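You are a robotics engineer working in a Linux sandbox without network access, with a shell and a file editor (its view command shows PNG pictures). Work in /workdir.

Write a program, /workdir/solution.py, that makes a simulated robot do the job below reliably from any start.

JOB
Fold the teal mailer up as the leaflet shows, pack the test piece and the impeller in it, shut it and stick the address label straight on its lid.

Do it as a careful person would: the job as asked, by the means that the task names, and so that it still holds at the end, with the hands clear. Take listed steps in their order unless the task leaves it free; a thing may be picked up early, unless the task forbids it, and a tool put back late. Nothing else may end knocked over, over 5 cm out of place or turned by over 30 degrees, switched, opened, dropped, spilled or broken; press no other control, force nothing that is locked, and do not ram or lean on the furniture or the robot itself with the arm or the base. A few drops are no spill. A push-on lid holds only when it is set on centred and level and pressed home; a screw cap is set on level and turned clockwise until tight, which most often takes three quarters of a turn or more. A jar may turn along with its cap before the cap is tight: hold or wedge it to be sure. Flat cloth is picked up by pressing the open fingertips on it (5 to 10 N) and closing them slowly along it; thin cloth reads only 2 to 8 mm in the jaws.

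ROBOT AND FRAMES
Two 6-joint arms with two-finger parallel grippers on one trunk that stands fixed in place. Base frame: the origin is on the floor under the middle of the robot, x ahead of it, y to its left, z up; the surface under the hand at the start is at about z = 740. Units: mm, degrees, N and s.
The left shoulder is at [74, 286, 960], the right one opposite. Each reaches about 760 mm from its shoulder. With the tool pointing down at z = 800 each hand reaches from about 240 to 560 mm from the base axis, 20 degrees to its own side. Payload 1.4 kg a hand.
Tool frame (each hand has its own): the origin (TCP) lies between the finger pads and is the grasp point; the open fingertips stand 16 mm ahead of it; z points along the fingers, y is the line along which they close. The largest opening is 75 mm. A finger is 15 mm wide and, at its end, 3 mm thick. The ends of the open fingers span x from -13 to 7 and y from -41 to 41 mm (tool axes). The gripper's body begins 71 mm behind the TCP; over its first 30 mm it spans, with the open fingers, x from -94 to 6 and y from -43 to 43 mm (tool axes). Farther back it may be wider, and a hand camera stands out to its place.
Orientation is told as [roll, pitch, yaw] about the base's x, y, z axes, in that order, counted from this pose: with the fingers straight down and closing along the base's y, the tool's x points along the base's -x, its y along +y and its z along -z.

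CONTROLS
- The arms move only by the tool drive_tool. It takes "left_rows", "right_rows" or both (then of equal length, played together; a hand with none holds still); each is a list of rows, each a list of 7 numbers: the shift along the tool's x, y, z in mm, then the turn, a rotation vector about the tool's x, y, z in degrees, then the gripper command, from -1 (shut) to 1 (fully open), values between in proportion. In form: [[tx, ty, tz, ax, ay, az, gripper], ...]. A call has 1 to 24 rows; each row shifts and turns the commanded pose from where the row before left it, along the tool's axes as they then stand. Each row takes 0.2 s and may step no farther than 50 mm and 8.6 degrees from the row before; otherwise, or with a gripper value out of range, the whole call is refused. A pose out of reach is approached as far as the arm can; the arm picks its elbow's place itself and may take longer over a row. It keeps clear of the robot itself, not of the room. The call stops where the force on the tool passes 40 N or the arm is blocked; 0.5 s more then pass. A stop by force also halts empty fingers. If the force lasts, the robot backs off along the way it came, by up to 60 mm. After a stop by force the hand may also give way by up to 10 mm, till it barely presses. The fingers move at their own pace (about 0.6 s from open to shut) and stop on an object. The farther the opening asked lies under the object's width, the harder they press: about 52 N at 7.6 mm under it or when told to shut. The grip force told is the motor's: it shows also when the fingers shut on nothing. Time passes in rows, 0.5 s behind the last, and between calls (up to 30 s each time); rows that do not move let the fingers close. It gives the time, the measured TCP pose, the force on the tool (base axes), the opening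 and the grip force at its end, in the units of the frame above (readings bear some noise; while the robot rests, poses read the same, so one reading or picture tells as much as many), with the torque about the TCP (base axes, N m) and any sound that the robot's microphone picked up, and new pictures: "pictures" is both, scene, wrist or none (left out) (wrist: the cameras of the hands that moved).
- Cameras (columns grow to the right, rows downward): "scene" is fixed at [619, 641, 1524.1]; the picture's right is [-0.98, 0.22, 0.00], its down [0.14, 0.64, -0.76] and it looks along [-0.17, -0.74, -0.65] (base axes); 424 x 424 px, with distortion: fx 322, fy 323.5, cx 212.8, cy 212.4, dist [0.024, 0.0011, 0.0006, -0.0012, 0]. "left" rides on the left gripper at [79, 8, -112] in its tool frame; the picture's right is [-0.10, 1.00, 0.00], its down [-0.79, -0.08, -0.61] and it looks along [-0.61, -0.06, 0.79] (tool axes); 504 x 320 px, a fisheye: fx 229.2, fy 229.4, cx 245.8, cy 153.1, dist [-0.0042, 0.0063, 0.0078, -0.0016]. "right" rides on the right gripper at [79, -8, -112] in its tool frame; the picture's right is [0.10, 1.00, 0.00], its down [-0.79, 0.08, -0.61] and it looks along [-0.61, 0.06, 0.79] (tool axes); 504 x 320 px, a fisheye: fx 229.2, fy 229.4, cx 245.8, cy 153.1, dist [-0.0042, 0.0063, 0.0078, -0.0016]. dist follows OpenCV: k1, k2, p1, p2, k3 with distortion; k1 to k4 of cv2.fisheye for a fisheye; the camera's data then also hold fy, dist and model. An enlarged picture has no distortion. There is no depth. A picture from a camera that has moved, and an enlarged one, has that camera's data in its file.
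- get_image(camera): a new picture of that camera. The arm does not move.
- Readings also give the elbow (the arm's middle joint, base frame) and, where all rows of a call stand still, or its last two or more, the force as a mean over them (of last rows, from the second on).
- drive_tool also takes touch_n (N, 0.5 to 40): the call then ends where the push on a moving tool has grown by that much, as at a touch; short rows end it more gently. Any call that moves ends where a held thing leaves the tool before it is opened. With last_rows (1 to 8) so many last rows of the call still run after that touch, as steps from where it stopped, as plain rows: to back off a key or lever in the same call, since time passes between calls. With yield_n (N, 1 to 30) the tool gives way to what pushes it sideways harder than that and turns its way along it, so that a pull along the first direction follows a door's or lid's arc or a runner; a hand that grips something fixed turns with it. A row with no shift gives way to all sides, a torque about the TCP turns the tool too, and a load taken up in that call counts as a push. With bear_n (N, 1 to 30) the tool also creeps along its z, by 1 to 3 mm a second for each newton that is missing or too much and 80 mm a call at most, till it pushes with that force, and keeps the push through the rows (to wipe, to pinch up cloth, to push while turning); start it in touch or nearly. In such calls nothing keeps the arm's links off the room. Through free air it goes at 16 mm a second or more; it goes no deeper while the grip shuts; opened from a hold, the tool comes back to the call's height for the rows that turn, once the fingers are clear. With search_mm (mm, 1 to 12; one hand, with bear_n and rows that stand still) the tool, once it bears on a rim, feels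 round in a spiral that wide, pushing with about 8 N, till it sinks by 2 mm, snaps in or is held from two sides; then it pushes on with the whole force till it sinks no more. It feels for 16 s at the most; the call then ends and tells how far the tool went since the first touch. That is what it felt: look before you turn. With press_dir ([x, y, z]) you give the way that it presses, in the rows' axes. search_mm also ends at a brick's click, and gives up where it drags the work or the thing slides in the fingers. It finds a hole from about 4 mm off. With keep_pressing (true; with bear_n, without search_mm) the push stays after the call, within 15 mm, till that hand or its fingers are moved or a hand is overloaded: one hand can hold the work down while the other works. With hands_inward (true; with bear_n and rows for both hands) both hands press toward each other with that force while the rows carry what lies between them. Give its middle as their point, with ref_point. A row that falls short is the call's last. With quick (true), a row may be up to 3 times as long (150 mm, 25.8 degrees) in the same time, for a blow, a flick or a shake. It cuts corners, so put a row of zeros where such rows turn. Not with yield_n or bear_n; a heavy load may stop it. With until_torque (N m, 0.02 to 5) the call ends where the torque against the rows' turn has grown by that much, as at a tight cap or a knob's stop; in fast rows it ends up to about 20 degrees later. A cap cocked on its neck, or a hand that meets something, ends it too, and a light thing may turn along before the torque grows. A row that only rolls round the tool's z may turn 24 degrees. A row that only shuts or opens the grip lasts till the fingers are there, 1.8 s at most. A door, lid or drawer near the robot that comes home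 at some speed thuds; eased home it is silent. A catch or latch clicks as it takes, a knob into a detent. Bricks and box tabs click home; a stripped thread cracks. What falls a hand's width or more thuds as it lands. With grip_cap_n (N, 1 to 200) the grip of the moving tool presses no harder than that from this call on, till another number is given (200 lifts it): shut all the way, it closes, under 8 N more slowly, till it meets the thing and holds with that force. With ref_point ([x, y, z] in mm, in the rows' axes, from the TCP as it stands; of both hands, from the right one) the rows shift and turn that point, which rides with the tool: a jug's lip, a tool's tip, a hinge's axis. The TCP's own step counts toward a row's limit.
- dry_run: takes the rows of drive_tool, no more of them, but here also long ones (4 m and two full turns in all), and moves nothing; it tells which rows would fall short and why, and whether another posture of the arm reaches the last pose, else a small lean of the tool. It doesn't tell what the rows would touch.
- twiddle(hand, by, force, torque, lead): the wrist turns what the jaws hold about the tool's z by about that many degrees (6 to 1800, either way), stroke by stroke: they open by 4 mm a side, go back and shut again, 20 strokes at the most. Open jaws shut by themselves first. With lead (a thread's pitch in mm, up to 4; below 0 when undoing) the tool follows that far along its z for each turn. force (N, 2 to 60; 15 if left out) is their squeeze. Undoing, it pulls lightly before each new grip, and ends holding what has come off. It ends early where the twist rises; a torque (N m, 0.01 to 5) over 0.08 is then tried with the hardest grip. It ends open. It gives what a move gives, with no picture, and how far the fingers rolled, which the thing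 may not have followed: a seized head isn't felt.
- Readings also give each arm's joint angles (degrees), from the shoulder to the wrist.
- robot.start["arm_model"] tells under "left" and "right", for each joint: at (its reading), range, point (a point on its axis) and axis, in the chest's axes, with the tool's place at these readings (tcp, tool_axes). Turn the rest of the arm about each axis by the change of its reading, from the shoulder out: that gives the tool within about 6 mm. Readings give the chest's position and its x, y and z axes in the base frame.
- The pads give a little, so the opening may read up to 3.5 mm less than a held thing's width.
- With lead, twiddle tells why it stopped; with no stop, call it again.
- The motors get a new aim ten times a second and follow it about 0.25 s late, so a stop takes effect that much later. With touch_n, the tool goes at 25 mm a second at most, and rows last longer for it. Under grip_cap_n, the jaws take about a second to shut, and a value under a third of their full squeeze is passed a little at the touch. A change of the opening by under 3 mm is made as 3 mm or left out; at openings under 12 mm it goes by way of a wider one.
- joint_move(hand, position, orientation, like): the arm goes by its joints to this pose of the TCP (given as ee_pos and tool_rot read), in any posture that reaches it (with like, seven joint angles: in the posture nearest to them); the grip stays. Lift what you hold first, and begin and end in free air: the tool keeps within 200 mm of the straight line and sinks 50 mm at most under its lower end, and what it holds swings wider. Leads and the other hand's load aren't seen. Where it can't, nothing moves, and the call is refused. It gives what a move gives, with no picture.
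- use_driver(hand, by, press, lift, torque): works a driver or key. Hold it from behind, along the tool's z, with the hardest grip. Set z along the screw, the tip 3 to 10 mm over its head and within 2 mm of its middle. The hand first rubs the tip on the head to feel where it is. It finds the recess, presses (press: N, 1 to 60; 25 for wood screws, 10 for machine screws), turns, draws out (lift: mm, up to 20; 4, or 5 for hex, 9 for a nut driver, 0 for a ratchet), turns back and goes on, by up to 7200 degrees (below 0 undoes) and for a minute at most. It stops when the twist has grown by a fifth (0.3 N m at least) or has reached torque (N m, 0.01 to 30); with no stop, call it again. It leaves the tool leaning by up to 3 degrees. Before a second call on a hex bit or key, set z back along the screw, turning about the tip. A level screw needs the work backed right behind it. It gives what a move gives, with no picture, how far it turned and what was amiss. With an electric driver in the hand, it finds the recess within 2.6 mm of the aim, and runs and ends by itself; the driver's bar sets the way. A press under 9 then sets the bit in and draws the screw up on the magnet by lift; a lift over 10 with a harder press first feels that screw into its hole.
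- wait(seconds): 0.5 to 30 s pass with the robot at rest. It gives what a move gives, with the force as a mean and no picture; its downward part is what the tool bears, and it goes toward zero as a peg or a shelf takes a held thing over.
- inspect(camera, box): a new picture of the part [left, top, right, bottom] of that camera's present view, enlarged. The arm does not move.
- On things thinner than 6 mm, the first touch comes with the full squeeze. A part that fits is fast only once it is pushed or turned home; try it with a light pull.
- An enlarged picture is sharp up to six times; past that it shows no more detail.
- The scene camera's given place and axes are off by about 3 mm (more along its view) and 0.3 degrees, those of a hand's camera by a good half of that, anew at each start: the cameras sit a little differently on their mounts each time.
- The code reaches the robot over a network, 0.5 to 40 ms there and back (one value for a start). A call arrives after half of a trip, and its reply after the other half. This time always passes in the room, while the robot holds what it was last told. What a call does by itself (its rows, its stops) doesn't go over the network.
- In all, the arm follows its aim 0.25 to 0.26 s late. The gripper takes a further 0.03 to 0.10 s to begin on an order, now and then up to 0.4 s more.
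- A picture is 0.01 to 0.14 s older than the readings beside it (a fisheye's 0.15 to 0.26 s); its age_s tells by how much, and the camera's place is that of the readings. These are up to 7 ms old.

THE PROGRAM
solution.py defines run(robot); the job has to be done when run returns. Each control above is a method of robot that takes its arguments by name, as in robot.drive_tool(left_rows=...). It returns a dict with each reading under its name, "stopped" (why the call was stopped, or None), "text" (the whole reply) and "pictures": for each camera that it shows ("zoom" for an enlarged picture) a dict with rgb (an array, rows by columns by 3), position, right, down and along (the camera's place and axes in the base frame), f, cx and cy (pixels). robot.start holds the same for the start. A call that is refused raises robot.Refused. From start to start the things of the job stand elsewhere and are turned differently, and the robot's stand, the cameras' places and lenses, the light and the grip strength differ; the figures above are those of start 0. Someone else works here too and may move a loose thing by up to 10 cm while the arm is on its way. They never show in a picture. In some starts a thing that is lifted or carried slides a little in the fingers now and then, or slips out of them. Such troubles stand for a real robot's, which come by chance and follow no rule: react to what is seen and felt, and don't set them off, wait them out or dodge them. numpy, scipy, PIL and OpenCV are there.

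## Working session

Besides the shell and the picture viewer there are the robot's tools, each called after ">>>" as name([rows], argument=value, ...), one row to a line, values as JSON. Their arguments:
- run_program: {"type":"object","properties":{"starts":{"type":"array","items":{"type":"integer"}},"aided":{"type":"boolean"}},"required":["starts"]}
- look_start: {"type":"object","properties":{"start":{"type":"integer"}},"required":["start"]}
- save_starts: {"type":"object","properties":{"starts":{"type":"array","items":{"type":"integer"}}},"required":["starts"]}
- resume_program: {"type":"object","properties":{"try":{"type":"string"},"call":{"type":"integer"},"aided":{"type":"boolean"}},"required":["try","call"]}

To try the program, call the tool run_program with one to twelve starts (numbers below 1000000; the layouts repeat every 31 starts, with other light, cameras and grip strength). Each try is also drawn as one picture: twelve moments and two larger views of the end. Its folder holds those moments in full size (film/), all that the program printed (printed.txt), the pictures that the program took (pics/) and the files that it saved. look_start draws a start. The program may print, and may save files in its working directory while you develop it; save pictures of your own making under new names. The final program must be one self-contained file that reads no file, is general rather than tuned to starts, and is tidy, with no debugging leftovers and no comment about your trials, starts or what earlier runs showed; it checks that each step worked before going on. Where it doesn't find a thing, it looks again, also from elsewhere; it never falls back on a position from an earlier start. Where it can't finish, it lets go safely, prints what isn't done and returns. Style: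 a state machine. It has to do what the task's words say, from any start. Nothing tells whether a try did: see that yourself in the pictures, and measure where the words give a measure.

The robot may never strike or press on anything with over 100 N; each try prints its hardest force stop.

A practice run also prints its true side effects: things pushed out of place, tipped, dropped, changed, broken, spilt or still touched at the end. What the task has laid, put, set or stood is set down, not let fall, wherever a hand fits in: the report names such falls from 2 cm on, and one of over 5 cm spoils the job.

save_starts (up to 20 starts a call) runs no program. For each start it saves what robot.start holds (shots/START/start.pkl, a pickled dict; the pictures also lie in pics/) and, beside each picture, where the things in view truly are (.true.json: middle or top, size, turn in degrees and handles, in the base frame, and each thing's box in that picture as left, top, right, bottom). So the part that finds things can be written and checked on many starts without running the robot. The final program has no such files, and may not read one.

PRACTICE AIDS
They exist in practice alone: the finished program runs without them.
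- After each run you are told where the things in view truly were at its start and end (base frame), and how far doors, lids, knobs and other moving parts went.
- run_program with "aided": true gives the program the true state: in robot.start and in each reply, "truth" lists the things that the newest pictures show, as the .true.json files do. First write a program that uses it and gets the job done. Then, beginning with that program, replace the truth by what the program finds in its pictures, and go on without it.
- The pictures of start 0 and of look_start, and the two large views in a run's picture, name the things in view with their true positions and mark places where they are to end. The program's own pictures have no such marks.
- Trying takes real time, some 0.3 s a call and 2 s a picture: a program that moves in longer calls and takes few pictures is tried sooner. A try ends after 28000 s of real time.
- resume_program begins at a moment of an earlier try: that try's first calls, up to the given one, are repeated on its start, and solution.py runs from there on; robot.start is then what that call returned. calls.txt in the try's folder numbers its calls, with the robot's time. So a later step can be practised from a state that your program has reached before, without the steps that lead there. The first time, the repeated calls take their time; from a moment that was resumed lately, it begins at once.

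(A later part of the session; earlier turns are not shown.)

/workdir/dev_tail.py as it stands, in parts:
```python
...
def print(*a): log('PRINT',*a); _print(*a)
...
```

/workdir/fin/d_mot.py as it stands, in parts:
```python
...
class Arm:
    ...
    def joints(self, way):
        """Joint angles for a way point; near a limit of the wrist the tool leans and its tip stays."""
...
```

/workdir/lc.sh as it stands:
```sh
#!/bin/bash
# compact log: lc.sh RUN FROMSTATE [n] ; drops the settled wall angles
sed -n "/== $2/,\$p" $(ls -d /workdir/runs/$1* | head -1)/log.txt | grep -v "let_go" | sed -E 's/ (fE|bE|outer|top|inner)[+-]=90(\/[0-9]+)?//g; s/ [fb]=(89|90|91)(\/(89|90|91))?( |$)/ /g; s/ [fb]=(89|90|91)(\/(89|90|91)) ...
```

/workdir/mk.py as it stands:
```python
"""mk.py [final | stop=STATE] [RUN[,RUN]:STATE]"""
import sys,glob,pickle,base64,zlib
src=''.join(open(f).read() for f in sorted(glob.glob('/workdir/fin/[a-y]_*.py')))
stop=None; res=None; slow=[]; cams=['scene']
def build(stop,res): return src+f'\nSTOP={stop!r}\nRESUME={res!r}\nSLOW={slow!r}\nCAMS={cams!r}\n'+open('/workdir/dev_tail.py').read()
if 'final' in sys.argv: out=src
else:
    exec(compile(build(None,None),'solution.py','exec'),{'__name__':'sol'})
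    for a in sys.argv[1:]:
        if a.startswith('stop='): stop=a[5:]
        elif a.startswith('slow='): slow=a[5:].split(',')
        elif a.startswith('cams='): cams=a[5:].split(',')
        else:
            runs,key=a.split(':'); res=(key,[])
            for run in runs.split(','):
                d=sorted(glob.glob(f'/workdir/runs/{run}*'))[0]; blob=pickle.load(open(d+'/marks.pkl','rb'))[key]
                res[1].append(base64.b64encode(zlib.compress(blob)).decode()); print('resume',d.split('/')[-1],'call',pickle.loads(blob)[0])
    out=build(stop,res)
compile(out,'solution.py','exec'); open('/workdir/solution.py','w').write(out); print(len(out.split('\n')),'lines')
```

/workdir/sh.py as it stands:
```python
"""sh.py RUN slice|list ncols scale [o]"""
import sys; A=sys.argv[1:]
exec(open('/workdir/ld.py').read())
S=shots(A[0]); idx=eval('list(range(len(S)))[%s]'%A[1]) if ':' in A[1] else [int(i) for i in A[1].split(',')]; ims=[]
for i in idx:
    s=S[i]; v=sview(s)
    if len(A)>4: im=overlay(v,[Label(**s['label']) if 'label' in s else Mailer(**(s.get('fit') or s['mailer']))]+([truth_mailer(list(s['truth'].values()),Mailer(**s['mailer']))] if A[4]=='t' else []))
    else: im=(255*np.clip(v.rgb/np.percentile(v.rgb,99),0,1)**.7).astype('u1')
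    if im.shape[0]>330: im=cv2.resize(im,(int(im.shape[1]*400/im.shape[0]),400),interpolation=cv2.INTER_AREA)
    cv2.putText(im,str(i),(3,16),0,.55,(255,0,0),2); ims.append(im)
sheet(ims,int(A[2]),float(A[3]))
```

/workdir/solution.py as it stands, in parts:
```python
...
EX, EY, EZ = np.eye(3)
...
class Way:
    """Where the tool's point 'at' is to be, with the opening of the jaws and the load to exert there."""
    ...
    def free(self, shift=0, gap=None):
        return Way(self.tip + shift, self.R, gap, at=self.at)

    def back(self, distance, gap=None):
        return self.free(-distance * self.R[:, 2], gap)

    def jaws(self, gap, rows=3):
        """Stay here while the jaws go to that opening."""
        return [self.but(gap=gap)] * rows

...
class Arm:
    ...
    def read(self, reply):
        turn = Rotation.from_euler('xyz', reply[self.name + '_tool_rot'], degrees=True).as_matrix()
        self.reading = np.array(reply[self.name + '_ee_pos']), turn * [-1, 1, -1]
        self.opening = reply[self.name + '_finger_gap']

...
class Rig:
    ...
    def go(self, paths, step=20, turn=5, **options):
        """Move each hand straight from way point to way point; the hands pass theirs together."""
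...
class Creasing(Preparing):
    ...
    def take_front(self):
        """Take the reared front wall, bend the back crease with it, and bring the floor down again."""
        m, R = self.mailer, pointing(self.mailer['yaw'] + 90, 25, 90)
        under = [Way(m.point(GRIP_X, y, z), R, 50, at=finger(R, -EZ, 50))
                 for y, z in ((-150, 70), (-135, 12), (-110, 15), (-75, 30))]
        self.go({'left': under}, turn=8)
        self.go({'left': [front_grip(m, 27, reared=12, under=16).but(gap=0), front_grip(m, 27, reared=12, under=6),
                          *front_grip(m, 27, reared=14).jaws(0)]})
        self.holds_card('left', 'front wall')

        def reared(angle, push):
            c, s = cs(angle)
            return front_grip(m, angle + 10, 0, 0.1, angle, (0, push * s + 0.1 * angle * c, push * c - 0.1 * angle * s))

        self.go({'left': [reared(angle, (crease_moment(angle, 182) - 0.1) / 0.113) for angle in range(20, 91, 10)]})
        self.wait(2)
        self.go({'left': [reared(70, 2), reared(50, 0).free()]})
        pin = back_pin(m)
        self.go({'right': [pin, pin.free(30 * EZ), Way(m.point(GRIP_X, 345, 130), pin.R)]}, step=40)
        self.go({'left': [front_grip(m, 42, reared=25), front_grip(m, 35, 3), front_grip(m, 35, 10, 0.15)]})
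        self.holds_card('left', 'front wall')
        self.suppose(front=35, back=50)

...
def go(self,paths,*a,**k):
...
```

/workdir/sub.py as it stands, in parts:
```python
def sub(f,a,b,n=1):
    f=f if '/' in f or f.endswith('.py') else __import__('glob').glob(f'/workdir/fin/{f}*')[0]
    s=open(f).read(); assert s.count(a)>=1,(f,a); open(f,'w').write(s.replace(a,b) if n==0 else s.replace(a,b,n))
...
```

```bash
cd /workdir && W=190 ./lc.sh 083_start40 close_side1 16; grep -n -i "click" runs/083_start35/calls.txt | head; tail -5 runs/083_start35/calls.txt | cut -c1-300; echo; W=190 ./lc.sh 083_start34 smooth 16; W=190 ./lc.sh 083_start33 park 30
```

```text
== close_side1
fit [84, 85] seen 0.83 box 419,57,-89 err 7.0,-3.0,-0.4 b=88/89
raise_side:1537 l tip [-91.1 -1.3 14.3] err [-3.2 1.7 -2.8] push [-0.3 -1.2 2.8] gap 2.2
raise_side:1538 r tip [181.8 -0.1 99.7] err [0.3 -0.1 -1. ] push [-0.3 0.1 -0.6] gap 0.0
raise_side:1539 r tip [95. -0.6 89.4] err [-4.3 -0.6 0.1] push [0.3 -0.5 1.2] gap 0.0
raise_side:1539 l tip [-90.4 -2.1 13.1] err [-0.4 0.9 -0.9] push [2.1 0. -8.3] gap 2.2
fit [86, 87] seen 0.79 box 421,61,-88 err 6.3,-4.4,0.1 b=88 outer+=88/88 top+=5/5 inner+=4/4 outer-=0/8
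rather [20306, 7605]
roll:1558 r tip [92.8 -0.4 91.9] err [-4.2 -0.4 1.9] push [-0.5 0.2 0.8] gap 48.0
roll:1559 r tip [91.4 -5.2 14.6] err [-4.6 -0.5 0.6] push [0.6 0.4 -5.1] gap 21.8
roll:1559 l tip [-91.8 -2.1 12.8] err [-1.8 0.9 -1.2] push [0.2 -0.6 -7.1] gap 2.2
roll:1566 r tip [87.9 -5.8 14.6] err [-2.1 -1.8 0.6] push [0.3 0.4 -0.2] gap 8.6
heard click, click
STOP stopped in row 10 (right hand): the force on the tool passed its limit at 40 N (the readings are from after the stop); the commanded pose is now the measured one
stopped at {'left': array([25.5, 29.3, 121.1, 6.2, 101.7, 26.8]), 'right': array([38.1, 44.1, 95.6, 22.3, 101.8, 39.3])}
roll:1567 r tip [87.6 -4.7 20.7] err [0. 0. 0.] push [0.3 -0.6 1.1] gap 9.1
318 637.0 s drive_tool
319 638.6 s drive_tool
320 640.3 s drive_tool
321 641.7 s drive_tool
322 643.0 s drive_tool

== smooth
STOP stopped in row 22 (left hand): the force on the tool passed its limit at 40 N (the readings are from after the stop); the commanded pose is now the measured one
stopped at {'left': array([27.9, 44.5, 77.7, 38.6, 79. , -32.9]), 'right': array([-20.9, -1. , 103.2, 66.6, 86.1, -20.6])}
smooth:1902 l tip [1.9 21.6 82.5] err [0. 0. 0.] push [-0.9 -0.3 3.3] gap 0.0
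end cpu 0 box 472,60,-57 err -4.0,5.1,0.8 lid=90/91 flap=90/88 wing+=90/103 wing-=90/103
PRINT smooth: stopped in row 22 (left hand): the force on the tool passed its limit at 40 N (the readings are from after the stop); the commanded pose is now the measured one
== parktestpiece
pick:1157 l tip [-225.5 -186.8 55.3] err [-0.2 0. 0.3] push [-0.1 0.2 -0.6] gap 40.0
end cpu 1 box 382,-26,-119 err -1.2,-1.1,-0.3 
PRINT park: the test piece is not in the jaws
== parktestpiece
seek test piece [350. 315. 740.] err [0. 2.] yaw -28 -116.0
pick:1157 l tip [-279. -196.8 52.6] err [4.1 -2.4 -2.4] push [-0.6 -0. 0.3] gap 51.2
put:1167 l tip [-435. -55.6 4.6] err [2.8 -3.7 -0.4] push [-0.3 0.4 -2.2] gap 51.2
put:1171 l tip [-411.9 -80.6 73. ] err [2.5 0.7 -2.6] push [-0.2 -0.3 0.6] gap 74.9
end cpu 4 box 382,-26,-119 err -1.2,-1.1,-0.3 
== parkimpeller
pick:1157 l tip [-86.5 -204.4 51.3] err [-2.7 -7.3 -3.7] push [0.1 -0.1 3.1] gap 50.9
STOP stopped in row 7 (left hand): the held thing left the tool; the commanded pose is now the measured one
end cpu 2 box 382,-26,-119 err -1.2,-1.1,-0.3 
PRINT park: the impeller has slipped out
== parkimpeller
seek impeller [310. 187.5 740. ] err [-2. 0.5] yaw 0 -161.0
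pick:1157 l tip [-154. -171.3 52.8] err [-1.6 -4.5 -2.2] push [0.3 0.3 1.1] gap 51.2
put:1167 l tip [-428.1 -189.8 4.8] err [3.2 -3.9 -0.2] push [-0.4 0.4 -2.7] gap 51.2
put:1171 l tip [-404. -211.7 76.3] err [-1.5 -1.6 0.7] push [0.3 0.1 0.2] gap 74.9
end cpu 3 box 382,-26,-119 err -1.2,-1.1,-0.3 
== lay_out
fit [50] seen 0.98 box 382,-26,-119 err -1.6,-0.3,-0.3 
fit [51] seen 0.99 box 382,-26,-119 err -1.3,-1.3,-0.3 
fit [52, 53] seen 0.98 box 382,-26,-119 err -1.4,-1.3,-0.3 
lay_out:1267 l tip [-261.6 13. 35.3] err [0.5 0.1 -2.7] push [-0.1 0.2 -2.3] gap 0.0
lay_out:1267 r tip [29.8 52. 33.1] err [2.5 3. -4.9] push [0. -0.6 1.5] gap 0.0
fit [54, 55] seen 0.97 box 425,89,-160 err -0.7,-0.8,0.3 
lay_out:1267 l tip [-59.7 -21.9 37.9] err [-2.3 1.5 -0.1] push [0.2 0.1 -1.4] gap 0.0
lay_out:1267 r tip [142.6 197.9 33.4] err [1.5 1.4 -4.6] push [0. -0.1 1.2] gap 0.0
```

View /workdir/runs/083_start42/film.png

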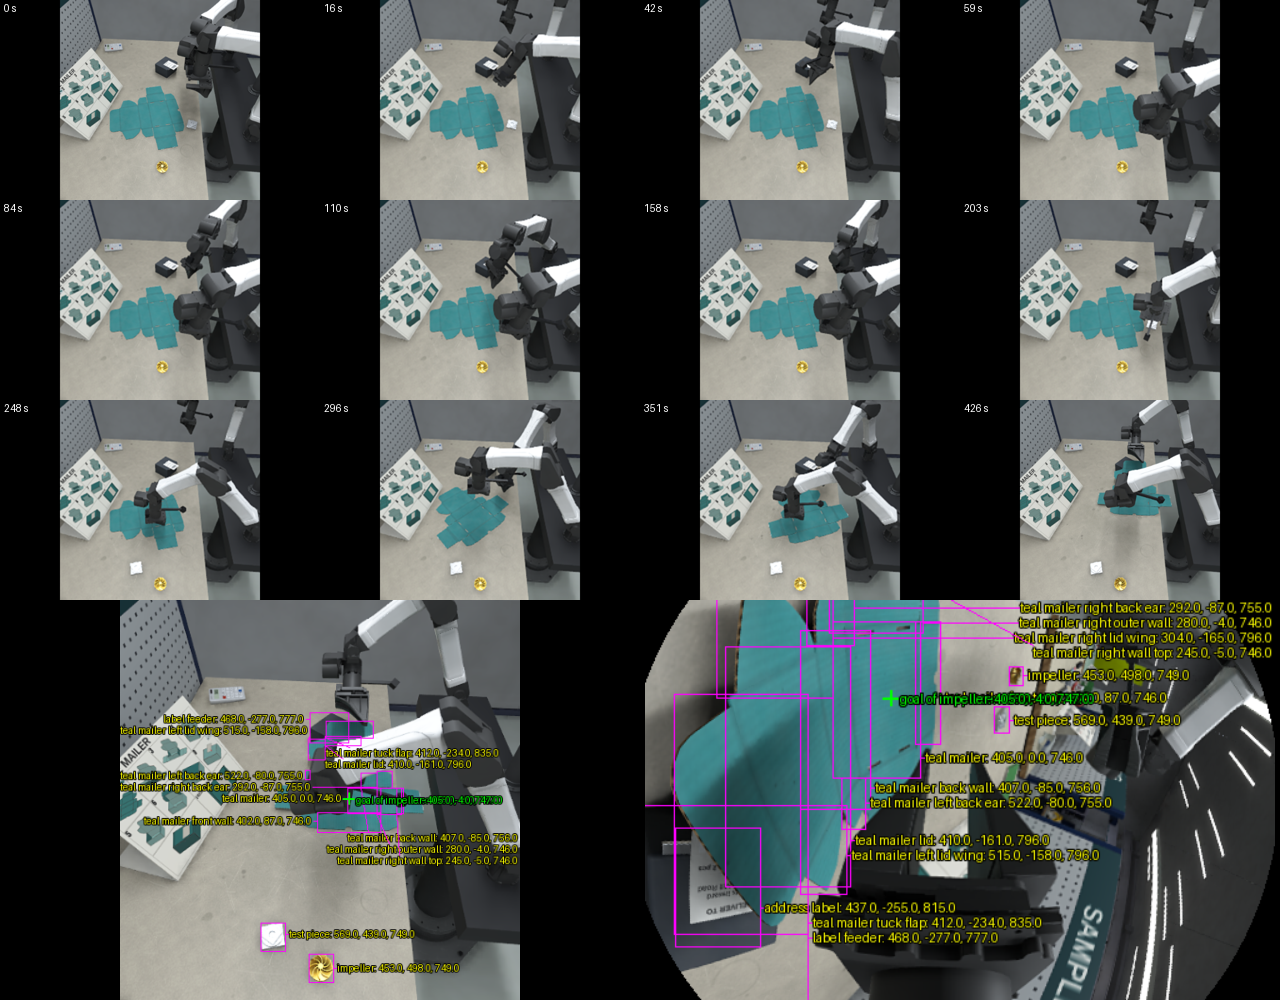

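```bash
cd /workdir && python3 - <<'E'
import pickle,numpy as np
np.set_printoptions(precision=2,suppress=True,linewidth=200)
for s in (42,34,37):
    J=pickle.load(open(f'runs/083_start{s}/joints.pkl','rb'))
    print('##',s)
    st=[j for j in J if j[-1]=='stock']
    for h in('left','right'):
        a=[j for j in st if j[2]==h]
        print(h,len(a))
        for j in a[::max(1,len(a)//12)]: print('  ',j[0],j[1],j[4],np.round(j[7],1))
E
python3 mk.py 083_start42:crease_back stop=bring_round slow=take_front
```

```text
## 42
left 34
   calibrate 5 [ 0.18 -0.1  -0.76  0.34  0.06 -0.04] [-2.1  2.1 -3.7]
   calibrate 11 [ 0.09 -0.52 -0.06  0.07  0.25  0.24] [ 0.7  0.  -3. ]
   calibrate 17 [ 0.02 -0.79  0.81 -0.51  0.13  0.03] [ 3.   1.  -1.1]
   calibrate 23 [ 0.01  0.26 -0.62  0.08 -0.35 -0.08] [-1.1  0.8 -1.7]
   calibrate 29 [ 0.06 -0.15  0.06 -0.37  0.    0.03] [ 0.1  0.5 -1. ]
   calibrate 35 [-0.   -0.07 -0.01  0.34  0.28  0.31] [ 1.1 -0.8 -0.5]
   calibrate 41 [-0.35  0.21 -0.51  0.65 -0.24 -0.56] [-1.2 -2.5 -0.8]
   find_things 103 [-0.14 -0.62  0.61 -0.25 -0.08 -0.24] [ 1.7 -1.7 -0.9]
   find_things 109 [ 0.14  0.95 -0.54 -0.18  0.23 -0.16] [-3.3 -0.   3.6]
   find_things 115 [ 0.05 -0.12 -0.52  0.4  -0.1  -0.15] [-0.9 -0.  -2.8]
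   find_things 121 [ 0.03 -0.27  0.75 -0.2  -0.03 -0.11] [1.7 0.3 0.7]
   park 127 [ 0.29 -0.23  0.48 -0.52 -0.16  0.39] [1.4 1.9 0.8]
   park 137 [-0.06 -0.14  0.41 -0.39  0.29 -0.08] [ 1.3 -1.   0.9]
   lay_out 154 [ 0.09  0.21 -1.09  0.23  0.36 -0.03] [-2.   0.7 -2. ]
   lay_out 170 [-0.15  0.07 -0.55  0.56 -0.16 -0.  ] [-0.3 -0.8 -2.4]
   lay_out 192 [ 0.37 -0.45 -0.29 -0.01 -0.09  0.06] [ 0.7  2.7 -3.5]
   lay_out 207 [ 0.08 -1.03  1.24 -0.77  0.04  0.14] [ 2.8 -0.6 -0.6]
right 19
   calibrate 5 [-0.04  0.23  0.15 -0.26  0.29 -0.32] [-0.1  1.6  1.8]
   calibrate 46 [-0.04  0.13 -0.28  0.46 -0.1   0.13] [0.5 0.5 0.3]
   calibrate 49 [-0.04  0.05 -0.33  0.12  0.23  0.22] [-0.3  0.7 -1.7]
   calibrate 52 [ 0.01 -0.3  -0.17 -0.    0.08 -0.03] [ 0.2  0.1 -3.4]
   calibrate 55 [-0.14 -0.07 -0.1  -0.04 -0.06 -0.04] [-1.  -0.  -0.7]
   calibrate 58 [-0.26  0.05 -0.46  0.75 -0.21 -0.25] [-1.4  1.1 -1.2]
   calibrate 61 [ 0.17  0.1  -0.46  0.29  0.    0.19] [ 0.9 -1.4 -1.4]
   calibrate 64 [-0.05 -0.59  1.48 -0.93 -0.01 -0.21] [-0.4  1.2  1.6]
   calibrate 68 [ 0.34 -0.27  0.04 -0.17  0.64  0.19] [ 1.1 -2.5 -1.4]
   calibrate 71 [-0.06 -0.18  0.26  0.02 -0.26  0.16] [ 0.5  1.  -0.2]
   calibrate 74 [-0.01  0.42 -1.02  0.83 -0.08 -0.2 ] [-2.3 -0.4 -1.8]
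   calibrate 77 [-0.05  0.78 -1.11  0.45  0.14 -0.15] [-1.4 -0.1  2.1]
   calibrate 81 [ 0.02 -2.09  5.04 -2.63  0.    0.28] [0.3 0.1 5.2]
   calibrate 84 [-0.1  -0.56  0.2   0.46 -0.04 -0.24] [ 1.   1.5 -4. ]
   find_things 90 [-0.16  0.54 -0.8  -0.07 -0.23 -0.37] [-3.2  1.7  0.7]
   find_things 93 [-0.12  0.45 -0.19 -0.02  0.24 -0.24] [-1.3  1.5  0.7]
   find_things 96 [-0.11 -0.47  0.57 -0.42  0.15 -0.01] [0.4 1.6 0.5]
   find_things 99 [ 0.26 -0.04 -0.55  0.02  0.15  0.27] [-1.4 -2.  -1.7]
   find_things 103 [-0.13 -0.02  0.33 -0.25 -0.17 -0.39] [0.5 0.3 1.5]
## 34
left 54
   calibrate 5 [-0.02  0.11 -0.13  0.53  0.22 -0.21] [ 0.9 -0.7 -0.3]
   calibrate 17 [ 0.02 -0.2   0.29 -0.41 -0.11  0.23] [ 0.1  0.8 -0.1]
   calibrate 29 [-0.01  0.21 -0.4   0.43  0.14  0.05] [-0.4 -0.5 -0.5]
   calibrate 41 [-0.28  0.07 -0.07  0.11  0.1  -0.27] [-0.9 -1.3 -0.5]
   find_things 104 [ 0.06 -0.36  0.81 -1.24 -0.26 -0.18] [-0.1  0.1  3. ]
   park 116 [-0.14 -0.22 -0.09 -0.27  0.25 -0.07] [-0.2 -1.5 -1.2]
   park 134 [ 0.06 -1.37  0.88  1.87 -0.24  0.06] [  6.9   1.9 -10.8]
   lay_out 157 [-0.06  0.06  0.56 -1.08  0.45 -0.06] [-1.4  0.3  2.2]
   lay_out 202 [-0.03  0.03 -0.19  0.04  0.16  0.04] [-0.3  0.  -0.9]
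   take 265 [-0.12  0.11  0.24 -0.18  0.1  -0.29] [ 0.6 -1.1  1.7]
   close_side 341 [-0.03 -0.07  0.1  -0.03 -0.07 -0.06] [ 0.2 -0.3  0.2]
   pack 382 [-0.19 -0.19 -0.4   0.28 -0.3  -0.08] [-0.8 -0.9 -3.7]
   fold_wings 404 [-0.15 -0.18  0.11 -0.3   0.11 -0.16] [ 0.5 -0.5  0.4]
   peel 447 [ 0.14  0.44  0.32 -0.24  0.36  0.22] [ 0.4 -0.2  3.5]
right 26
   calibrate 5 [-0.1   0.01 -0.16  0.26 -0.01 -0.19] [ 0.7  0.5 -0.7]
   calibrate 48 [ 0.05 -0.1  -0.2   0.12 -0.09 -0.04] [-0.2 -0.5 -1.4]
   calibrate 54 [-0.21 -0.08  0.4  -0.33 -0.02  0.07] [-0.2  1.3  1.3]
   calibrate 61 [ 0.03  0.33 -0.74  0.65 -0.12 -0.14] [ 0.1 -0.2 -0.9]
   calibrate 68 [ 0.08  0.14  0.11 -0.11  0.09 -0.24] [ 0.2 -0.3  0.4]
   calibrate 74 [-0.15 -0.14  0.66 -0.4  -0.09  0.16] [0.5 1.6 2.1]
   calibrate 80 [ 0.08 -0.13  0.48 -0.83 -0.1   0.05] [ 0.4 -0.8  0.6]
   find_things 89 [-0.07  0.35 -0.44  0.14  0.03  0.06] [-1.3  0.4  0.1]
   find_things 96 [-0.05  0.36 -0.15  0.02  0.11  0.3 ] [-0.4  0.6  0.9]
   crease_back 254 [-0.47  0.63 -1.35  1.04 -1.34  0.22] [-2.3 -1.4 -3. ]
   fold_ears 306 [-0.12  0.35 -0.79  0.7  -0.55  0.23] [-0.7 -1.2 -1.9]
   pack 369 [-0.03  0.2   0.49 -0.39  0.1   0.16] [0.6 0.2 3.3]
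   peel 447 [-0.03  0.   -0.2  -0.08 -0.02 -0.02] [-0.4  0.1 -0.8]
## 37
left 50
   calibrate 5 [ 0.05 -0.41 -0.02 -0.24  0.2   0.13] [-1.   0.1 -2.1]
   calibrate 17 [ 0.15 -0.21 -0.28  0.47 -0.12  0.12] [ 0.9  0.1 -2.1]
   calibrate 29 [-0.09  0.16 -0.62  0.33  0.05 -0.27] [-1.  -0.9 -1.4]
   calibrate 41 [ 0.25 -0.14  0.11  0.01 -0.02  0.35] [ 1.1  0.8 -0.3]
   find_things 101 [-0.04  0.   -0.38  0.16 -0.42 -0.02] [-1.4 -0.1 -1.1]
   park 113 [ 0.03  0.34 -0.41 -0.21  0.08 -0.26] [-2.9 -1.8  0.1]
   lay_out 141 [-0.05  0.16 -0.82  0.76  0.29  0.09] [-0.5 -0.3 -2.4]
   lay_out 169 [-0.07  0.24 -0.09 -0.09 -0.01 -0.11] [-0.9 -0.6  1.3]
   fold_ears 231 [ 0.29  0.28  0.28 -0.3   0.31  0.15] [0.  1.1 2.1]
   close_side 328 [ 0.04 -0.05 -0.03  0.06  0.18 -0.05] [ 0.  -0.1 -0.6]
   pack 358 [-0.1  -0.31  0.2  -0.3   0.01 -0.1 ] [ 0.5 -0.7 -0.5]
   fold_flap 388 [ 0.02 -0.12  0.07  0.09 -0.16  0.1 ] [ 0.5  0.5 -0.8]
   stick 427 [-0.04 -0.3   0.13  0.25  0.24 -0.05] [ 1.  -0.2 -1.4]
right 28
   calibrate 5 [-0.02  0.04  0.24 -0.05 -0.02  0.08] [ 0.9 -0.4  1.4]
   calibrate 48 [ 0.16  0.09 -0.3  -0.07  0.18  0.08] [ 0.2 -1.6 -0.3]
   calibrate 54 [-0.13 -0.07 -0.13  0.34  0.31  0.35] [-1.1 -0.1 -0.7]
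   calibrate 60 [-0.01  0.13 -0.35  0.23 -0.   -0.09] [-0.3  0.1 -0.4]
   calibrate 66 [-0.12  0.15  0.01  0.07 -0.7  -0.13] [0.9 1.  0.1]
   calibrate 73 [ 0.05 -0.02 -0.01 -0.03  0.31  0.04] [ 0.3  0.1 -0.9]
   calibrate 79 [-0.    0.72 -1.37  0.56  0.17 -0.07] [-3.4 -0.8 -0.8]
   find_things 88 [ 0.16 -0.34  0.3  -0.19  0.13  0.23] [ 0.9 -1.4 -0.5]
   find_things 95 [-0.27 -0.06 -0.31  0.7  -0.12 -0.53] [ 2.2  0.9 -1.8]
   crease_back 212 [ 0.03 -0.03 -0.32  0.15  0.02  0.11] [-0.  -0.8 -1.6]
   fold_ears 264 [-0.01 -0.24  0.05 -0.16 -0.06  0.47] [ 0.8 -0.8 -1.2]
   close_side 299 [ 0.03 -0.36 -0.24  0.17  0.13 -0.14] [-0.1  0.1 -3.5]
   pack 358 [-0.31 -0.59  0.54  0.09 -0.06 -0.05] [ 3.5  0.4 -0.2]
   peel 418 [ 0.17 -0.1  -0.13 -0.2   0.29  0.34] [ 0.5 -0.9 -2. ]
resume 083_start42 call 216
2082 lines
```

>>> resume_program(try="083_start42", call=216, aided=true)

```text
start 42: the program ran to its end; ended at 438 s after 53 calls; force stops 2, the hardest at 43 N; side effects: none; picture: runs/084_start42/film.png
truly, at the start (base frame, mm): teal mailer middle [487.0, 111.0, 741.0], turned -74.0 degrees; test piece middle [302.0, 181.0, 749.0], turned 76.0 degrees; teal mailer inside top [491.0, 112.0, 743.0], turned -74.0 degrees; impeller middle [450.0, 425.0, 749.0], turned 102.0 degrees; address label middle [437.0, -255.0, 815.0], turned -125.0 degrees; teal mailer right front ear middle [435.0, -23.0, 741.0], turned to -0.0 degrees (shut 90.0, open 0.0); teal mailer front wall middle [403.0, 88.0, 741.0], turned to 0.0 degrees (shut 90.0, open 0.0); teal mailer left front ear middle [373.0, 199.0, 741.0], turned to -0.0 degrees (shut 90.0, open 0.0); teal mailer right outer wall middle [521.0, -9.0, 741.0], turned to -0.0 degrees (shut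 90.0, open 0.0); teal mailer left outer wall middle [454.0, 232.0, 741.0], turned to -0.0 degrees (shut 90.0, open 0.0); teal mailer left wall top middle [444.0, 265.0, 741.0], turned to 0.0 degrees (shut 90.0, open 0.0); teal mailer right wall top middle [530.0, -43.0, 741.0], turned to 0.0 degrees (shut 90.0, open 0.0); teal mailer left inner wall middle [435.0, 298.0, 741.0], turned to 0.0 degrees (shut 90.0, open 0.0); teal mailer right inner wall middle [539.0, -76.0, 741.0], turned to 0.0 degrees (shut 90.0, open 0.0); label feeder middle [468.0, -277.0, 777.0], turned -125.0 degrees; teal mailer left back ear middle [540.0, 245.0, 741.0], turned to 0.0 degrees (shut 90.0, open 0.0)
truly, at the end (base frame, mm): teal mailer middle [396.0, 13.0, 747.0], turned -178.0 degrees; test piece middle [569.0, 439.0, 749.0], turned -165.0 degrees; teal mailer inside top [397.0, 8.0, 748.0], turned -178.0 degrees; impeller middle [453.0, 498.0, 749.0], turned 129.0 degrees; address label middle [437.0, -255.0, 815.0], turned -125.0 degrees; teal mailer tuck flap middle [406.0, -225.0, 828.0], turned to 1.1 degrees (shut 90.0, open 0.0); teal mailer lid middle [403.0, -151.0, 792.0], turned to 1.4 degrees (shut 90.0, open 0.0); teal mailer right lid wing middle [298.0, -155.0, 792.0], turned to 0.2 degrees (shut 90.0, open 0.0); teal mailer back wall middle [400.0, -73.0, 755.0], turned to 28.6 degrees (shut 90.0, open 0.0); teal mailer left lid wing middle [508.0, -147.0, 792.0], turned to 0.1 degrees (shut 90.0, open 0.0); teal mailer right back ear middle [285.0, -76.0, 755.0], turned to 0.8 degrees (shut 90.0, open 0.0); label feeder middle [468.0, -277.0, 777.0], turned -125.0 degrees; teal mailer left back ear middle [515.0, -67.0, 755.0], turned to 0.1 degrees (shut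 90.0, open 0.0); teal mailer right outer wall middle [271.0, 8.0, 747.0], turned to -0.3 degrees (shut 90.0, open 0.0); teal mailer right wall top middle [237.0, 6.0, 746.0], turned to -1.3 degrees (shut 90.0, open 0.0); teal mailer front wall middle [393.0, 100.0, 746.0], turned to -13.1 degrees (shut 90.0, open 0.0)
truly, parts that move: teal mailer right front ear turns from 90 (shut) to 0 (open) degrees: -0 at the start, -0 to 0.1 on the way, 0.1 at the end; teal mailer front wall turns from 90 (shut) to 0 (open) degrees: 0 at the start, -17.5 to 23.3 on the way, -13.1 at the end; teal mailer left front ear turns from 90 (shut) to 0 (open) degrees: -0 at the start, -0 to 0.2 on the way, 0.2 at the end; teal mailer right outer wall turns from 90 (shut) to 0 (open) degrees: -0 at the start, -0.3 to 3.2 on the way, -0.3 at the end; teal mailer left outer wall turns from 90 (shut) to 0 (open) degrees: -0 at the start, -0 to -0 on the way, 0 at the end; teal mailer left wall top turns from 90 (shut) to 0 (open) degrees: 0 at the start, 0 to 0.2 on the way, 0.2 at the end; teal mailer right wall top turns from 90 (shut) to 0 (open) degrees: 0 at the start, -1.3 to 0 on the way, -1.3 at the end; teal mailer left inner wall turns from 90 (shut) to 0 (open) degrees: 0 at the start, 0 to 0 on the way, 0 at the end
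crease_back: stopped in row 7 (right hand): the force on the tool passed its limit at 43 N (the readings are from after the stop); the commanded pose is now the measured one
```

```bash
cd /workdir && W=190 ./lc.sh 084 crease_back 70 | tail -32; python3 sh.py 084 -6: 3 1.0
```

```text
shot 7 box 408,167,-178 tilt 16 err 2.7,1.1,-0.3 f=0/11 b=0/16 outer+=0/3
take_front:1338.4 l tip [29.9 -72.4 42.8] err [-0.1 0.3 4. ] push [-0.6 0.5 -1.1] gap 2.1
shot 8 box 408,167,-178 tilt 16 err 2.7,1.1,-0.3 f=0/11 b=0/16 outer+=0/3
take_front:1346.0 l tip [30.5 -69.8 51.6] err [0.5 -1. 0.5] push [-0.1 2.4 -1.8] gap 2.1
shot 9 box 408,166,-178 tilt 20 err 2.7,2.1,-0.3 f=0/10 b=0/20 outer+=0/3
take_front:1346.1 l tip [29.8 -59.2 72.1] err [-0.2 -1. -0.1] push [-0. 2.9 -2.4] gap 2.1
shot 10 box 408,162,-178 tilt 29 err 2.7,6.1,-0.3 f=0/11 b=0/29 outer+=0/3
take_front:1346.2 l tip [30.1 -46.8 89.3] err [0.1 -2.6 -1.7] push [0.1 4.1 -3.6] gap 2.1
shot 11 box 408,157,-178 tilt 38 err 2.7,11.1,-0.3 f=0/12 b=0/38 outer+=0/3
take_front:1346.3 l tip [29.7 -28.6 106.9] err [-0.3 -1.5 -0.2] push [0.1 3.5 -3.7] gap 2.1
shot 12 box 408,150,-178 tilt 49 err 2.7,18.1,-0.3 f=0/12 b=0/49 outer+=0/3
take_front:1346.4 l tip [29.1 -9.5 119.9] err [-0.9 -2. -0.2] push [0.3 4.1 -6.3] gap 2.1
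shot 13 box 408,142,-178 tilt 59 err 2.7,26.1,-0.3 f=0/11 b=0/59
take_front:1346.5 l tip [29. 12.8 129.4] err [-1. -1.3 0. ] push [0.3 3.4 -7.6] gap 2.1
shot 14 box 408,133,-178 tilt 69 err 2.7,35.1,-0.3 f=0/11 b=0/69
take_front:1346.6 l tip [29.1 37.8 135.5] err [-0.9 0.9 0.7] push [0.1 2.3 -8.7] gap 2.1
shot 15 box 408,122,-178 tilt 80 err 2.7,46.1,-0.3 f=0/9 b=0/80
take_front:1346.7 l tip [29.6 63.4 136.9] err [-0.4 3.1 0.7] push [-0. 0.8 -8.6] gap 2.1
shot 16 box 409,111,-178 tilt 91 err 1.7,57.1,-0.3 f=0/7 b=0/92
take_front:1348.0 l tip [29.8 27.9 133.5] err [-0.2 13.8 4.1] push [-0.6 1.7 -5.6] gap 2.1
shot 17 box 408,125,-178 tilt 77 err 2.7,43.1,-0.3 b=0/76
take_front:1348.1 l tip [29.8 -22.5 111.8] err [-0.2 4.6 4.7] push [0.2 -0.7 -1.3] gap 2.1
shot 18 box 408,146,-178 tilt 53 err 2.7,22.1,-0.3 f=0/5 b=0/53
take_front:1350.0 r tip [39. 86.4 3.7] err [9. 1.4 0.7] push [-1.3 -2. -3.6] gap 0.0
shot 19 box 408,146,-178 tilt 53 err 2.7,22.1,-0.3 f=0/5 b=0/53
take_front:1350.1 r tip [43.6 95.8 17.4] err [13.6 10.8 -15.6] push [-0.6 -1. -0.5] gap 0.0
shot 20 box 405,141,-179 tilt 47 err 5.7,27.1,0.7 f=0/11 b=0/58
STOP stopped in row 7 (right hand): the force on the tool passed its limit at 43 N (the readings are from after the stop); the commanded pose is now the measured one
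stopped at {'left': array([9.9, 25.5, 104.2, 38. , 29.3, 11.9]), 'right': array([11.3, 25.6, 113.4, 24.2, 30.9, 16.4])}
end cpu 4 box 407,10,178 tilt 8 err 3.7,158.1,3.7 f=0/23 b=0/7
PRINT crease_back: stopped in row 7 (right hand): the force on the tool passed its limit at 43 N (the readings are from after the stop); the commanded pose is now the measured one
heard thud
```

View /workdir/pics/m.png

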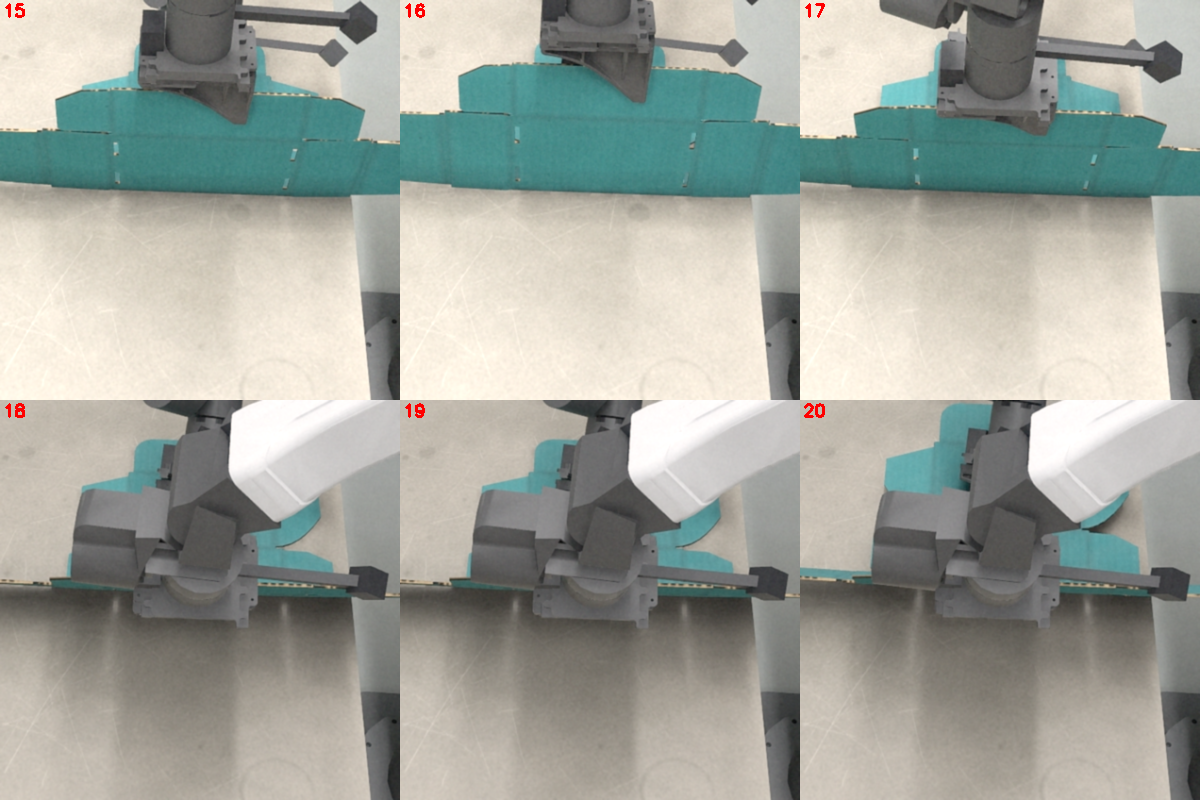

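```bash
cd /workdir && python3 - <<'E'
import pickle,numpy as np
np.set_printoptions(precision=2,suppress=True,linewidth=200)
for r in ('084_start42','083_start37'):
  J=pickle.load(open(f'runs/{r}/joints.pkl','rb'))
  for j in J:
    if j[2]=='right' and j[0]=='crease_back': print(j[1],j[-1],j[3],j[4],j[5],np.round(j[7],1))
  print()
E
tail -12 runs/084_start42/calls.txt; ls runs/084_start42/ runs/084_start42/film
```

```text
218 travel [ 36.4   40.14 105.12  -3.62  59.13  50.76] [ 0.04  0.2   0.29  1.01 -0.87  0.15] [ 1.  1.  1. -1. -1.  1.] [-6.8 -1.9 -3.3]
219 go [ 36.5   51.36 104.92 -14.69  59.19  50.86] [ 0.3  -0.57  0.65  1.29 -1.22  0.5 ] [ 1.    1.   -1.   -1.   -0.59  1.  ] [-10.   -0.4   1.8]
261 go [ 36.5   51.36 104.92 -14.69  59.19  50.86] [-0.24  0.08  0.74  0.27 -2.33  1.47] [ 1.    1.   -1.   -1.   -0.59  1.  ] [-8.9 -1.7  0.7]
263 go [ 36.46  46.32 105.52 -10.23  59.16  50.82] [-0.23  0.73  1.94  0.95 -0.09  1.19] [ 0.71 -1.    1.    1.   -0.77  0.73] [-13.3 -11.2 -15.6]

187 travel [36.26 44.47 96.37  0.85 54.99 52.69] [-0.02  0.12 -0.09  0.4  -0.09 -0.16] [ 1.  1.  1. -1. -1.  1.] [-0.9 -0.7 -1.2]
188 go [36.37 54.82 96.38 -9.57 55.05 52.79] [ 0.21  0.02 -0.67  1.33 -0.39 -0.02] [ 1.    1.   -1.   -1.   -0.57  1.  ] [-2.4  1.6  1.3]
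196 go [  1.05  29.4  103.98  37.53  40.72   9.42] [ 0.31  0.11 -0.11 -0.21 -0.16  0.47] [-1. -1. -1.  1. -1. -1.] [0.3 2.5 0.4]
198 travel [50.91 21.97 83.71 43.17 88.41 -0.77] [ 0.    0.51 -0.54  0.11 -0.25  0.18] [-1.  1.  1.  1. -1. -1.] [ 0.7  1.9 -0.7]
199 stock [50.91 21.97 83.71 43.17 88.41 -0.77] [-0.03 -0.46  0.46 -0.09  0.12 -0.19] [-1.  1.  1.  1. -1. -1.] [ 0.5  1.9 -0.7]
203 travel [ 10.15  40.97 104.02  13.83  17.29  19.59] [ 0.05 -0.19  0.4  -0.13  0.28  0.42] [1. 1. 1. 1. 1. 1.] [-1.3 -0.  -0.6]
204 go [ 28.15  59.62 100.53 -34.13  28.46  55.23] [-0.02 -0.37 -0.35  1.13  0.23 -0.74] [ 1.  1. -1. -1.  1.  1.] [1.7 0.3 1.6]
205 go [45.44 71.63 41.37 44.66 66.09 44.48] [-0.46  0.49 -1.85  3.18 -0.37 -0.63] [ 1.  1. -1.  1.  1. -1.] [-1.  -6.5  2.5]
206 go [45.44 71.63 41.37 44.66 66.09 44.48] [-0.22  0.75 -2.2   3.1   0.14 -0.67] [ 1.  1. -1.  1.  1. -1.] [-1.  -5.1  1.2]
207 go [45.44 71.63 41.37 44.66 66.09 44.48] [-0.07  0.74 -2.01  2.6   0.36 -0.57] [ 1.  1. -1.  1.  1. -1.] [-0.9 -3.7  0.3]
208 go [45.44 71.63 41.37 44.66 66.09 44.48] [ 0.02  0.36 -0.87  1.52  0.5  -0.5 ] [ 1.  1. -1.  1.  1. -1.] [-1.2 -3.2 -1.3]
210 go [ 26.63  47.71 101.24 -10.7   31.71  44.24] [ 0.04  0.54 -0.64  0.82 -0.33 -0.17] [-1. -1.  1.  1. -1. -1.] [-0.7  0.4 -1.8]
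211 travel [50.41 22.03 83.63 43.19 88.16 -1.2 ] [-0.04  0.11  0.23 -0.01 -0.02 -0.13] [ 1. -1. -1.  1.  1. -1.] [ 0.1 -0.8 -1.4]
212 stock [50.41 22.03 83.63 43.19 88.16 -1.2 ] [ 0.03 -0.03 -0.32  0.15  0.02  0.11] [ 1. -1. -1.  1.  1. -1.] [-0.  -0.8 -1.6]

258 424.8 s inspect
259 426.6 s drive_tool
260 426.6 s inspect
261 428.1 s drive_tool
262 428.1 s inspect
263 429.0 s drive_tool
264 429.0 s inspect
265 431.2 s drive_tool
266 433.9 s drive_tool
267 435.5 s drive_tool
268 436.8 s drive_tool
269 438.1 s drive_tool
runs/084_start42/:
calls.txt
film
film.png
joints.pkl
log.txt
marks.pkl
pics
printed.txt
shots.pkl
solution.py

runs/084_start42/film:
00_0s.png
01_23s.png
02_42s.png
03_65s.png
04_84s.png
05_110s.png
06_158s.png
07_203s.png
08_241s.png
09_303s.png
10_356s.png
11_438s.png
```

```bash
cd /workdir && cat sub.py && python3 - <<'E'
exec(open('/workdir/sub.py').read())
sub('i_',"self.go({'right': [pin, pin.free(30 * EZ), Way(","self.go({'right': [pin, *pin.jaws(14, 2), pin.back(20), pin.free(30 * EZ), Way(")
E
n=$(python3 mk.py >/dev/null; grep -n "pin.jaws(14" solution.py | cut -d: -f1); python3 mk.py 083_start42:crease_back stop=bring_round slow=take_front:$n cams=right
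```

```text
def sub(f,a,b,n=1):
    f=f if '/' in f or f.endswith('.py') else __import__('glob').glob(f'/workdir/fin/{f}*')[0]
    s=open(f).read(); assert s.count(a)>=1,(f,a); open(f,'w').write(s.replace(a,b) if n==0 else s.replace(a,b,n))
def cut(f,a,b,new):
    """replace from a up to (not including) b"""
    f=f if '/' in f or f.endswith('.py') else __import__('glob').glob(f'/workdir/fin/{f}*')[0]
    s=open(f).read(); i=s.index(a); j=s.index(b,i+1) if b else len(s); open(f,'w').write(s[:i]+new+s[j:])
resume 083_start42 call 216
2082 lines
```

>>> resume_program(try="083_start42", call=216, aided=true)

```text
start 42: the program ran to its end; ended at 430 s after 25 calls; force stops 1, the hardest at 44 N; side effects: none; picture: runs/085_start42/film.png
truly, at the start (base frame, mm): teal mailer middle [487.0, 111.0, 741.0], turned -74.0 degrees; test piece middle [302.0, 181.0, 749.0], turned 76.0 degrees; teal mailer inside top [491.0, 112.0, 743.0], turned -74.0 degrees; impeller middle [450.0, 425.0, 749.0], turned 102.0 degrees; address label middle [437.0, -255.0, 815.0], turned -125.0 degrees; teal mailer right front ear middle [435.0, -23.0, 741.0], turned to -0.0 degrees (shut 90.0, open 0.0); teal mailer front wall middle [403.0, 88.0, 741.0], turned to 0.0 degrees (shut 90.0, open 0.0); teal mailer left front ear middle [373.0, 199.0, 741.0], turned to -0.0 degrees (shut 90.0, open 0.0); teal mailer right outer wall middle [521.0, -9.0, 741.0], turned to -0.0 degrees (shut 90.0, open 0.0); teal mailer left outer wall middle [454.0, 232.0, 741.0], turned to -0.0 degrees (shut 90.0, open 0.0); teal mailer left wall top middle [444.0, 265.0, 741.0], turned to 0.0 degrees (shut 90.0, open 0.0); teal mailer right wall top middle [530.0,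 -43.0, 741.0], turned to 0.0 degrees (shut 90.0, open 0.0); teal mailer left inner wall middle [435.0, 298.0, 741.0], turned to 0.0 degrees (shut 90.0, open 0.0); teal mailer right inner wall middle [539.0, -76.0, 741.0], turned to 0.0 degrees (shut 90.0, open 0.0); label feeder middle [468.0, -277.0, 777.0], turned -125.0 degrees; teal mailer left back ear middle [540.0, 245.0, 741.0], turned to 0.0 degrees (shut 90.0, open 0.0)
truly, at the end (base frame, mm): teal mailer middle [407.0, 6.0, 747.0], turned -179.0 degrees; test piece middle [569.0, 439.0, 749.0], turned -165.0 degrees; teal mailer inside top [407.0, 2.0, 748.0], turned -179.0 degrees; impeller middle [453.0, 498.0, 749.0], turned 129.0 degrees; address label middle [437.0, -255.0, 815.0], turned -125.0 degrees; teal mailer tuck flap middle [411.0, -229.0, 833.0], turned to 1.3 degrees (shut 90.0, open 0.0); teal mailer lid middle [410.0, -156.0, 794.0], turned to 1.3 degrees (shut 90.0, open 0.0); teal mailer right lid wing middle [305.0, -158.0, 795.0], turned to 0.3 degrees (shut 90.0, open 0.0); teal mailer back wall middle [409.0, -79.0, 756.0], turned to 31.0 degrees (shut 90.0, open 0.0); teal mailer left lid wing middle [515.0, -154.0, 795.0], turned to 0.1 degrees (shut 90.0, open 0.0); teal mailer right back ear middle [294.0, -79.0, 755.0], turned to 0.9 degrees (shut 90.0, open 0.0); label feeder middle [468.0, -277.0, 777.0], turned -125.0 degrees; teal mailer left back ear middle [523.0, -75.0, 755.0], turned to 0.1 degrees (shut 90.0, open 0.0); teal mailer right outer wall middle [282.0, 4.0, 747.0], turned to 0.1 degrees (shut 90.0, open 0.0); teal mailer right wall top middle [247.0, 3.0, 747.0], turned to -1.1 degrees (shut 90.0, open 0.0); teal mailer front wall middle [405.0, 93.0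, 747.0], turned to -14.7 degrees (shut 90.0, open 0.0)
truly, parts that move: teal mailer right front ear turns from 90 (shut) to 0 (open) degrees: -0 at the start, -0 to 0.1 on the way, 0.1 at the end; teal mailer front wall turns from 90 (shut) to 0 (open) degrees: 0 at the start, -19 to 20.7 on the way, -14.7 at the end; teal mailer left front ear turns from 90 (shut) to 0 (open) degrees: -0 at the start, -0 to 0.2 on the way, 0.2 at the end; teal mailer right outer wall turns from 90 (shut) to 0 (open) degrees: -0 at the start, -0 to 2.6 on the way, 0.1 at the end; teal mailer left outer wall turns from 90 (shut) to 0 (open) degrees: -0 at the start, -0.2 to -0 on the way, -0.2 at the end; teal mailer left wall top turns from 90 (shut) to 0 (open) degrees: 0 at the start, 0 to 0 on the way, 0 at the end; teal mailer right wall top turns from 90 (shut) to 0 (open) degrees: 0 at the start, -1.1 to 0 on the way, -1.1 at the end; teal mailer left inner wall turns from 90 (shut) to 0 (open) degrees: 0 at the start, 0 to 0 on the way, 0 at the end
crease_back: stopped in row 7 (right hand): the force on the tool passed its limit at 44 N (the readings are from after the stop); the commanded pose is now the measured one
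```

```bash
cd /workdir && W=190 ./lc.sh 085 crease_back 70 | tail -20; python3 sh.py 085 -5: 3 0.8
```

```text
rear_up:1330 l tip [28.6 -148. 112.9] err [-1.4 2. 0.4] push [0.1 -0.5 -0.6] gap 39.9
take_front:1337 l tip [30.5 -77.4 28.3] err [0.5 -2.4 -1.7] push [-0. 0.8 0.1] gap 50.0
take_front:1338 l tip [30.6 -71.1 43.9] err [0.6 1.7 5.1] push [-0.2 -0.2 -0.9] gap 2.1
take_front:1346 l tip [29.7 62.9 135.7] err [-0.3 2.6 -0.5] push [0. 1. -8.5] gap 2.1
take_front:1348 l tip [29.8 -22.1 110.6] err [-0.2 5.1 3.5] push [0.1 -1.1 -0.5] gap 2.1
take_front:1350.0 r tip [38.6 85.6 3.8] err [8.6 0.6 0.8] push [-0.8 -1.1 -3.6] gap 0.0
shot 0 box 408,146,-178 tilt 53 err 2.7,22.1,-0.3 f=0/6 b=0/53
take_front:1350.1 r tip [37.4 80.7 9.8] err [7.4 -4.3 6.8] push [-0.7 -0.5 -5.4] gap 13.9
shot 1 box 408,146,-178 tilt 53 err 2.7,22.1,-0.3 f=0/6 b=0/52
take_front:1350.2 r tip [37.4 80.7 9.8] err [7.4 -4.3 6.8] push [-0.7 -0.5 -5.4] gap 13.9
shot 2 box 408,146,-178 tilt 53 err 2.7,22.1,-0.3 f=0/6 b=0/52
take_front:1350.3 r tip [40. 95.3 23.1] err [7.5 -4.3 6.7] push [-0.7 0.5 -3.1] gap 13.9
shot 3 box 406,137,-179 tilt 46 err 4.7,31.1,0.7 f=0/11 b=0/48
take_front:1350.4 r tip [40.2 92.5 20.6] err [10.2 7.5 -12.4] push [-0.6 -0.8 -0.3] gap 14.1
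shot 4 box 406,138,-179 tilt 47 err 4.7,30.1,0.7 f=0/10 b=0/52
STOP stopped in row 7 (right hand): the force on the tool passed its limit at 44 N (the readings are from after the stop); the commanded pose is now the measured one
stopped at {'left': array([10.1, 25.5, 104.8, 37.1, 29. , 11.7]), 'right': array([11.9, 25.9, 113.1, 22.2, 30.1, 17.5])}
end cpu 1 box 409,10,178 tilt 10 err 1.7,158.1,3.7 f=0/21 b=0/10
PRINT crease_back: stopped in row 7 (right hand): the force on the tool passed its limit at 44 N (the readings are from after the stop); the commanded pose is now the measured one
heard thud
```

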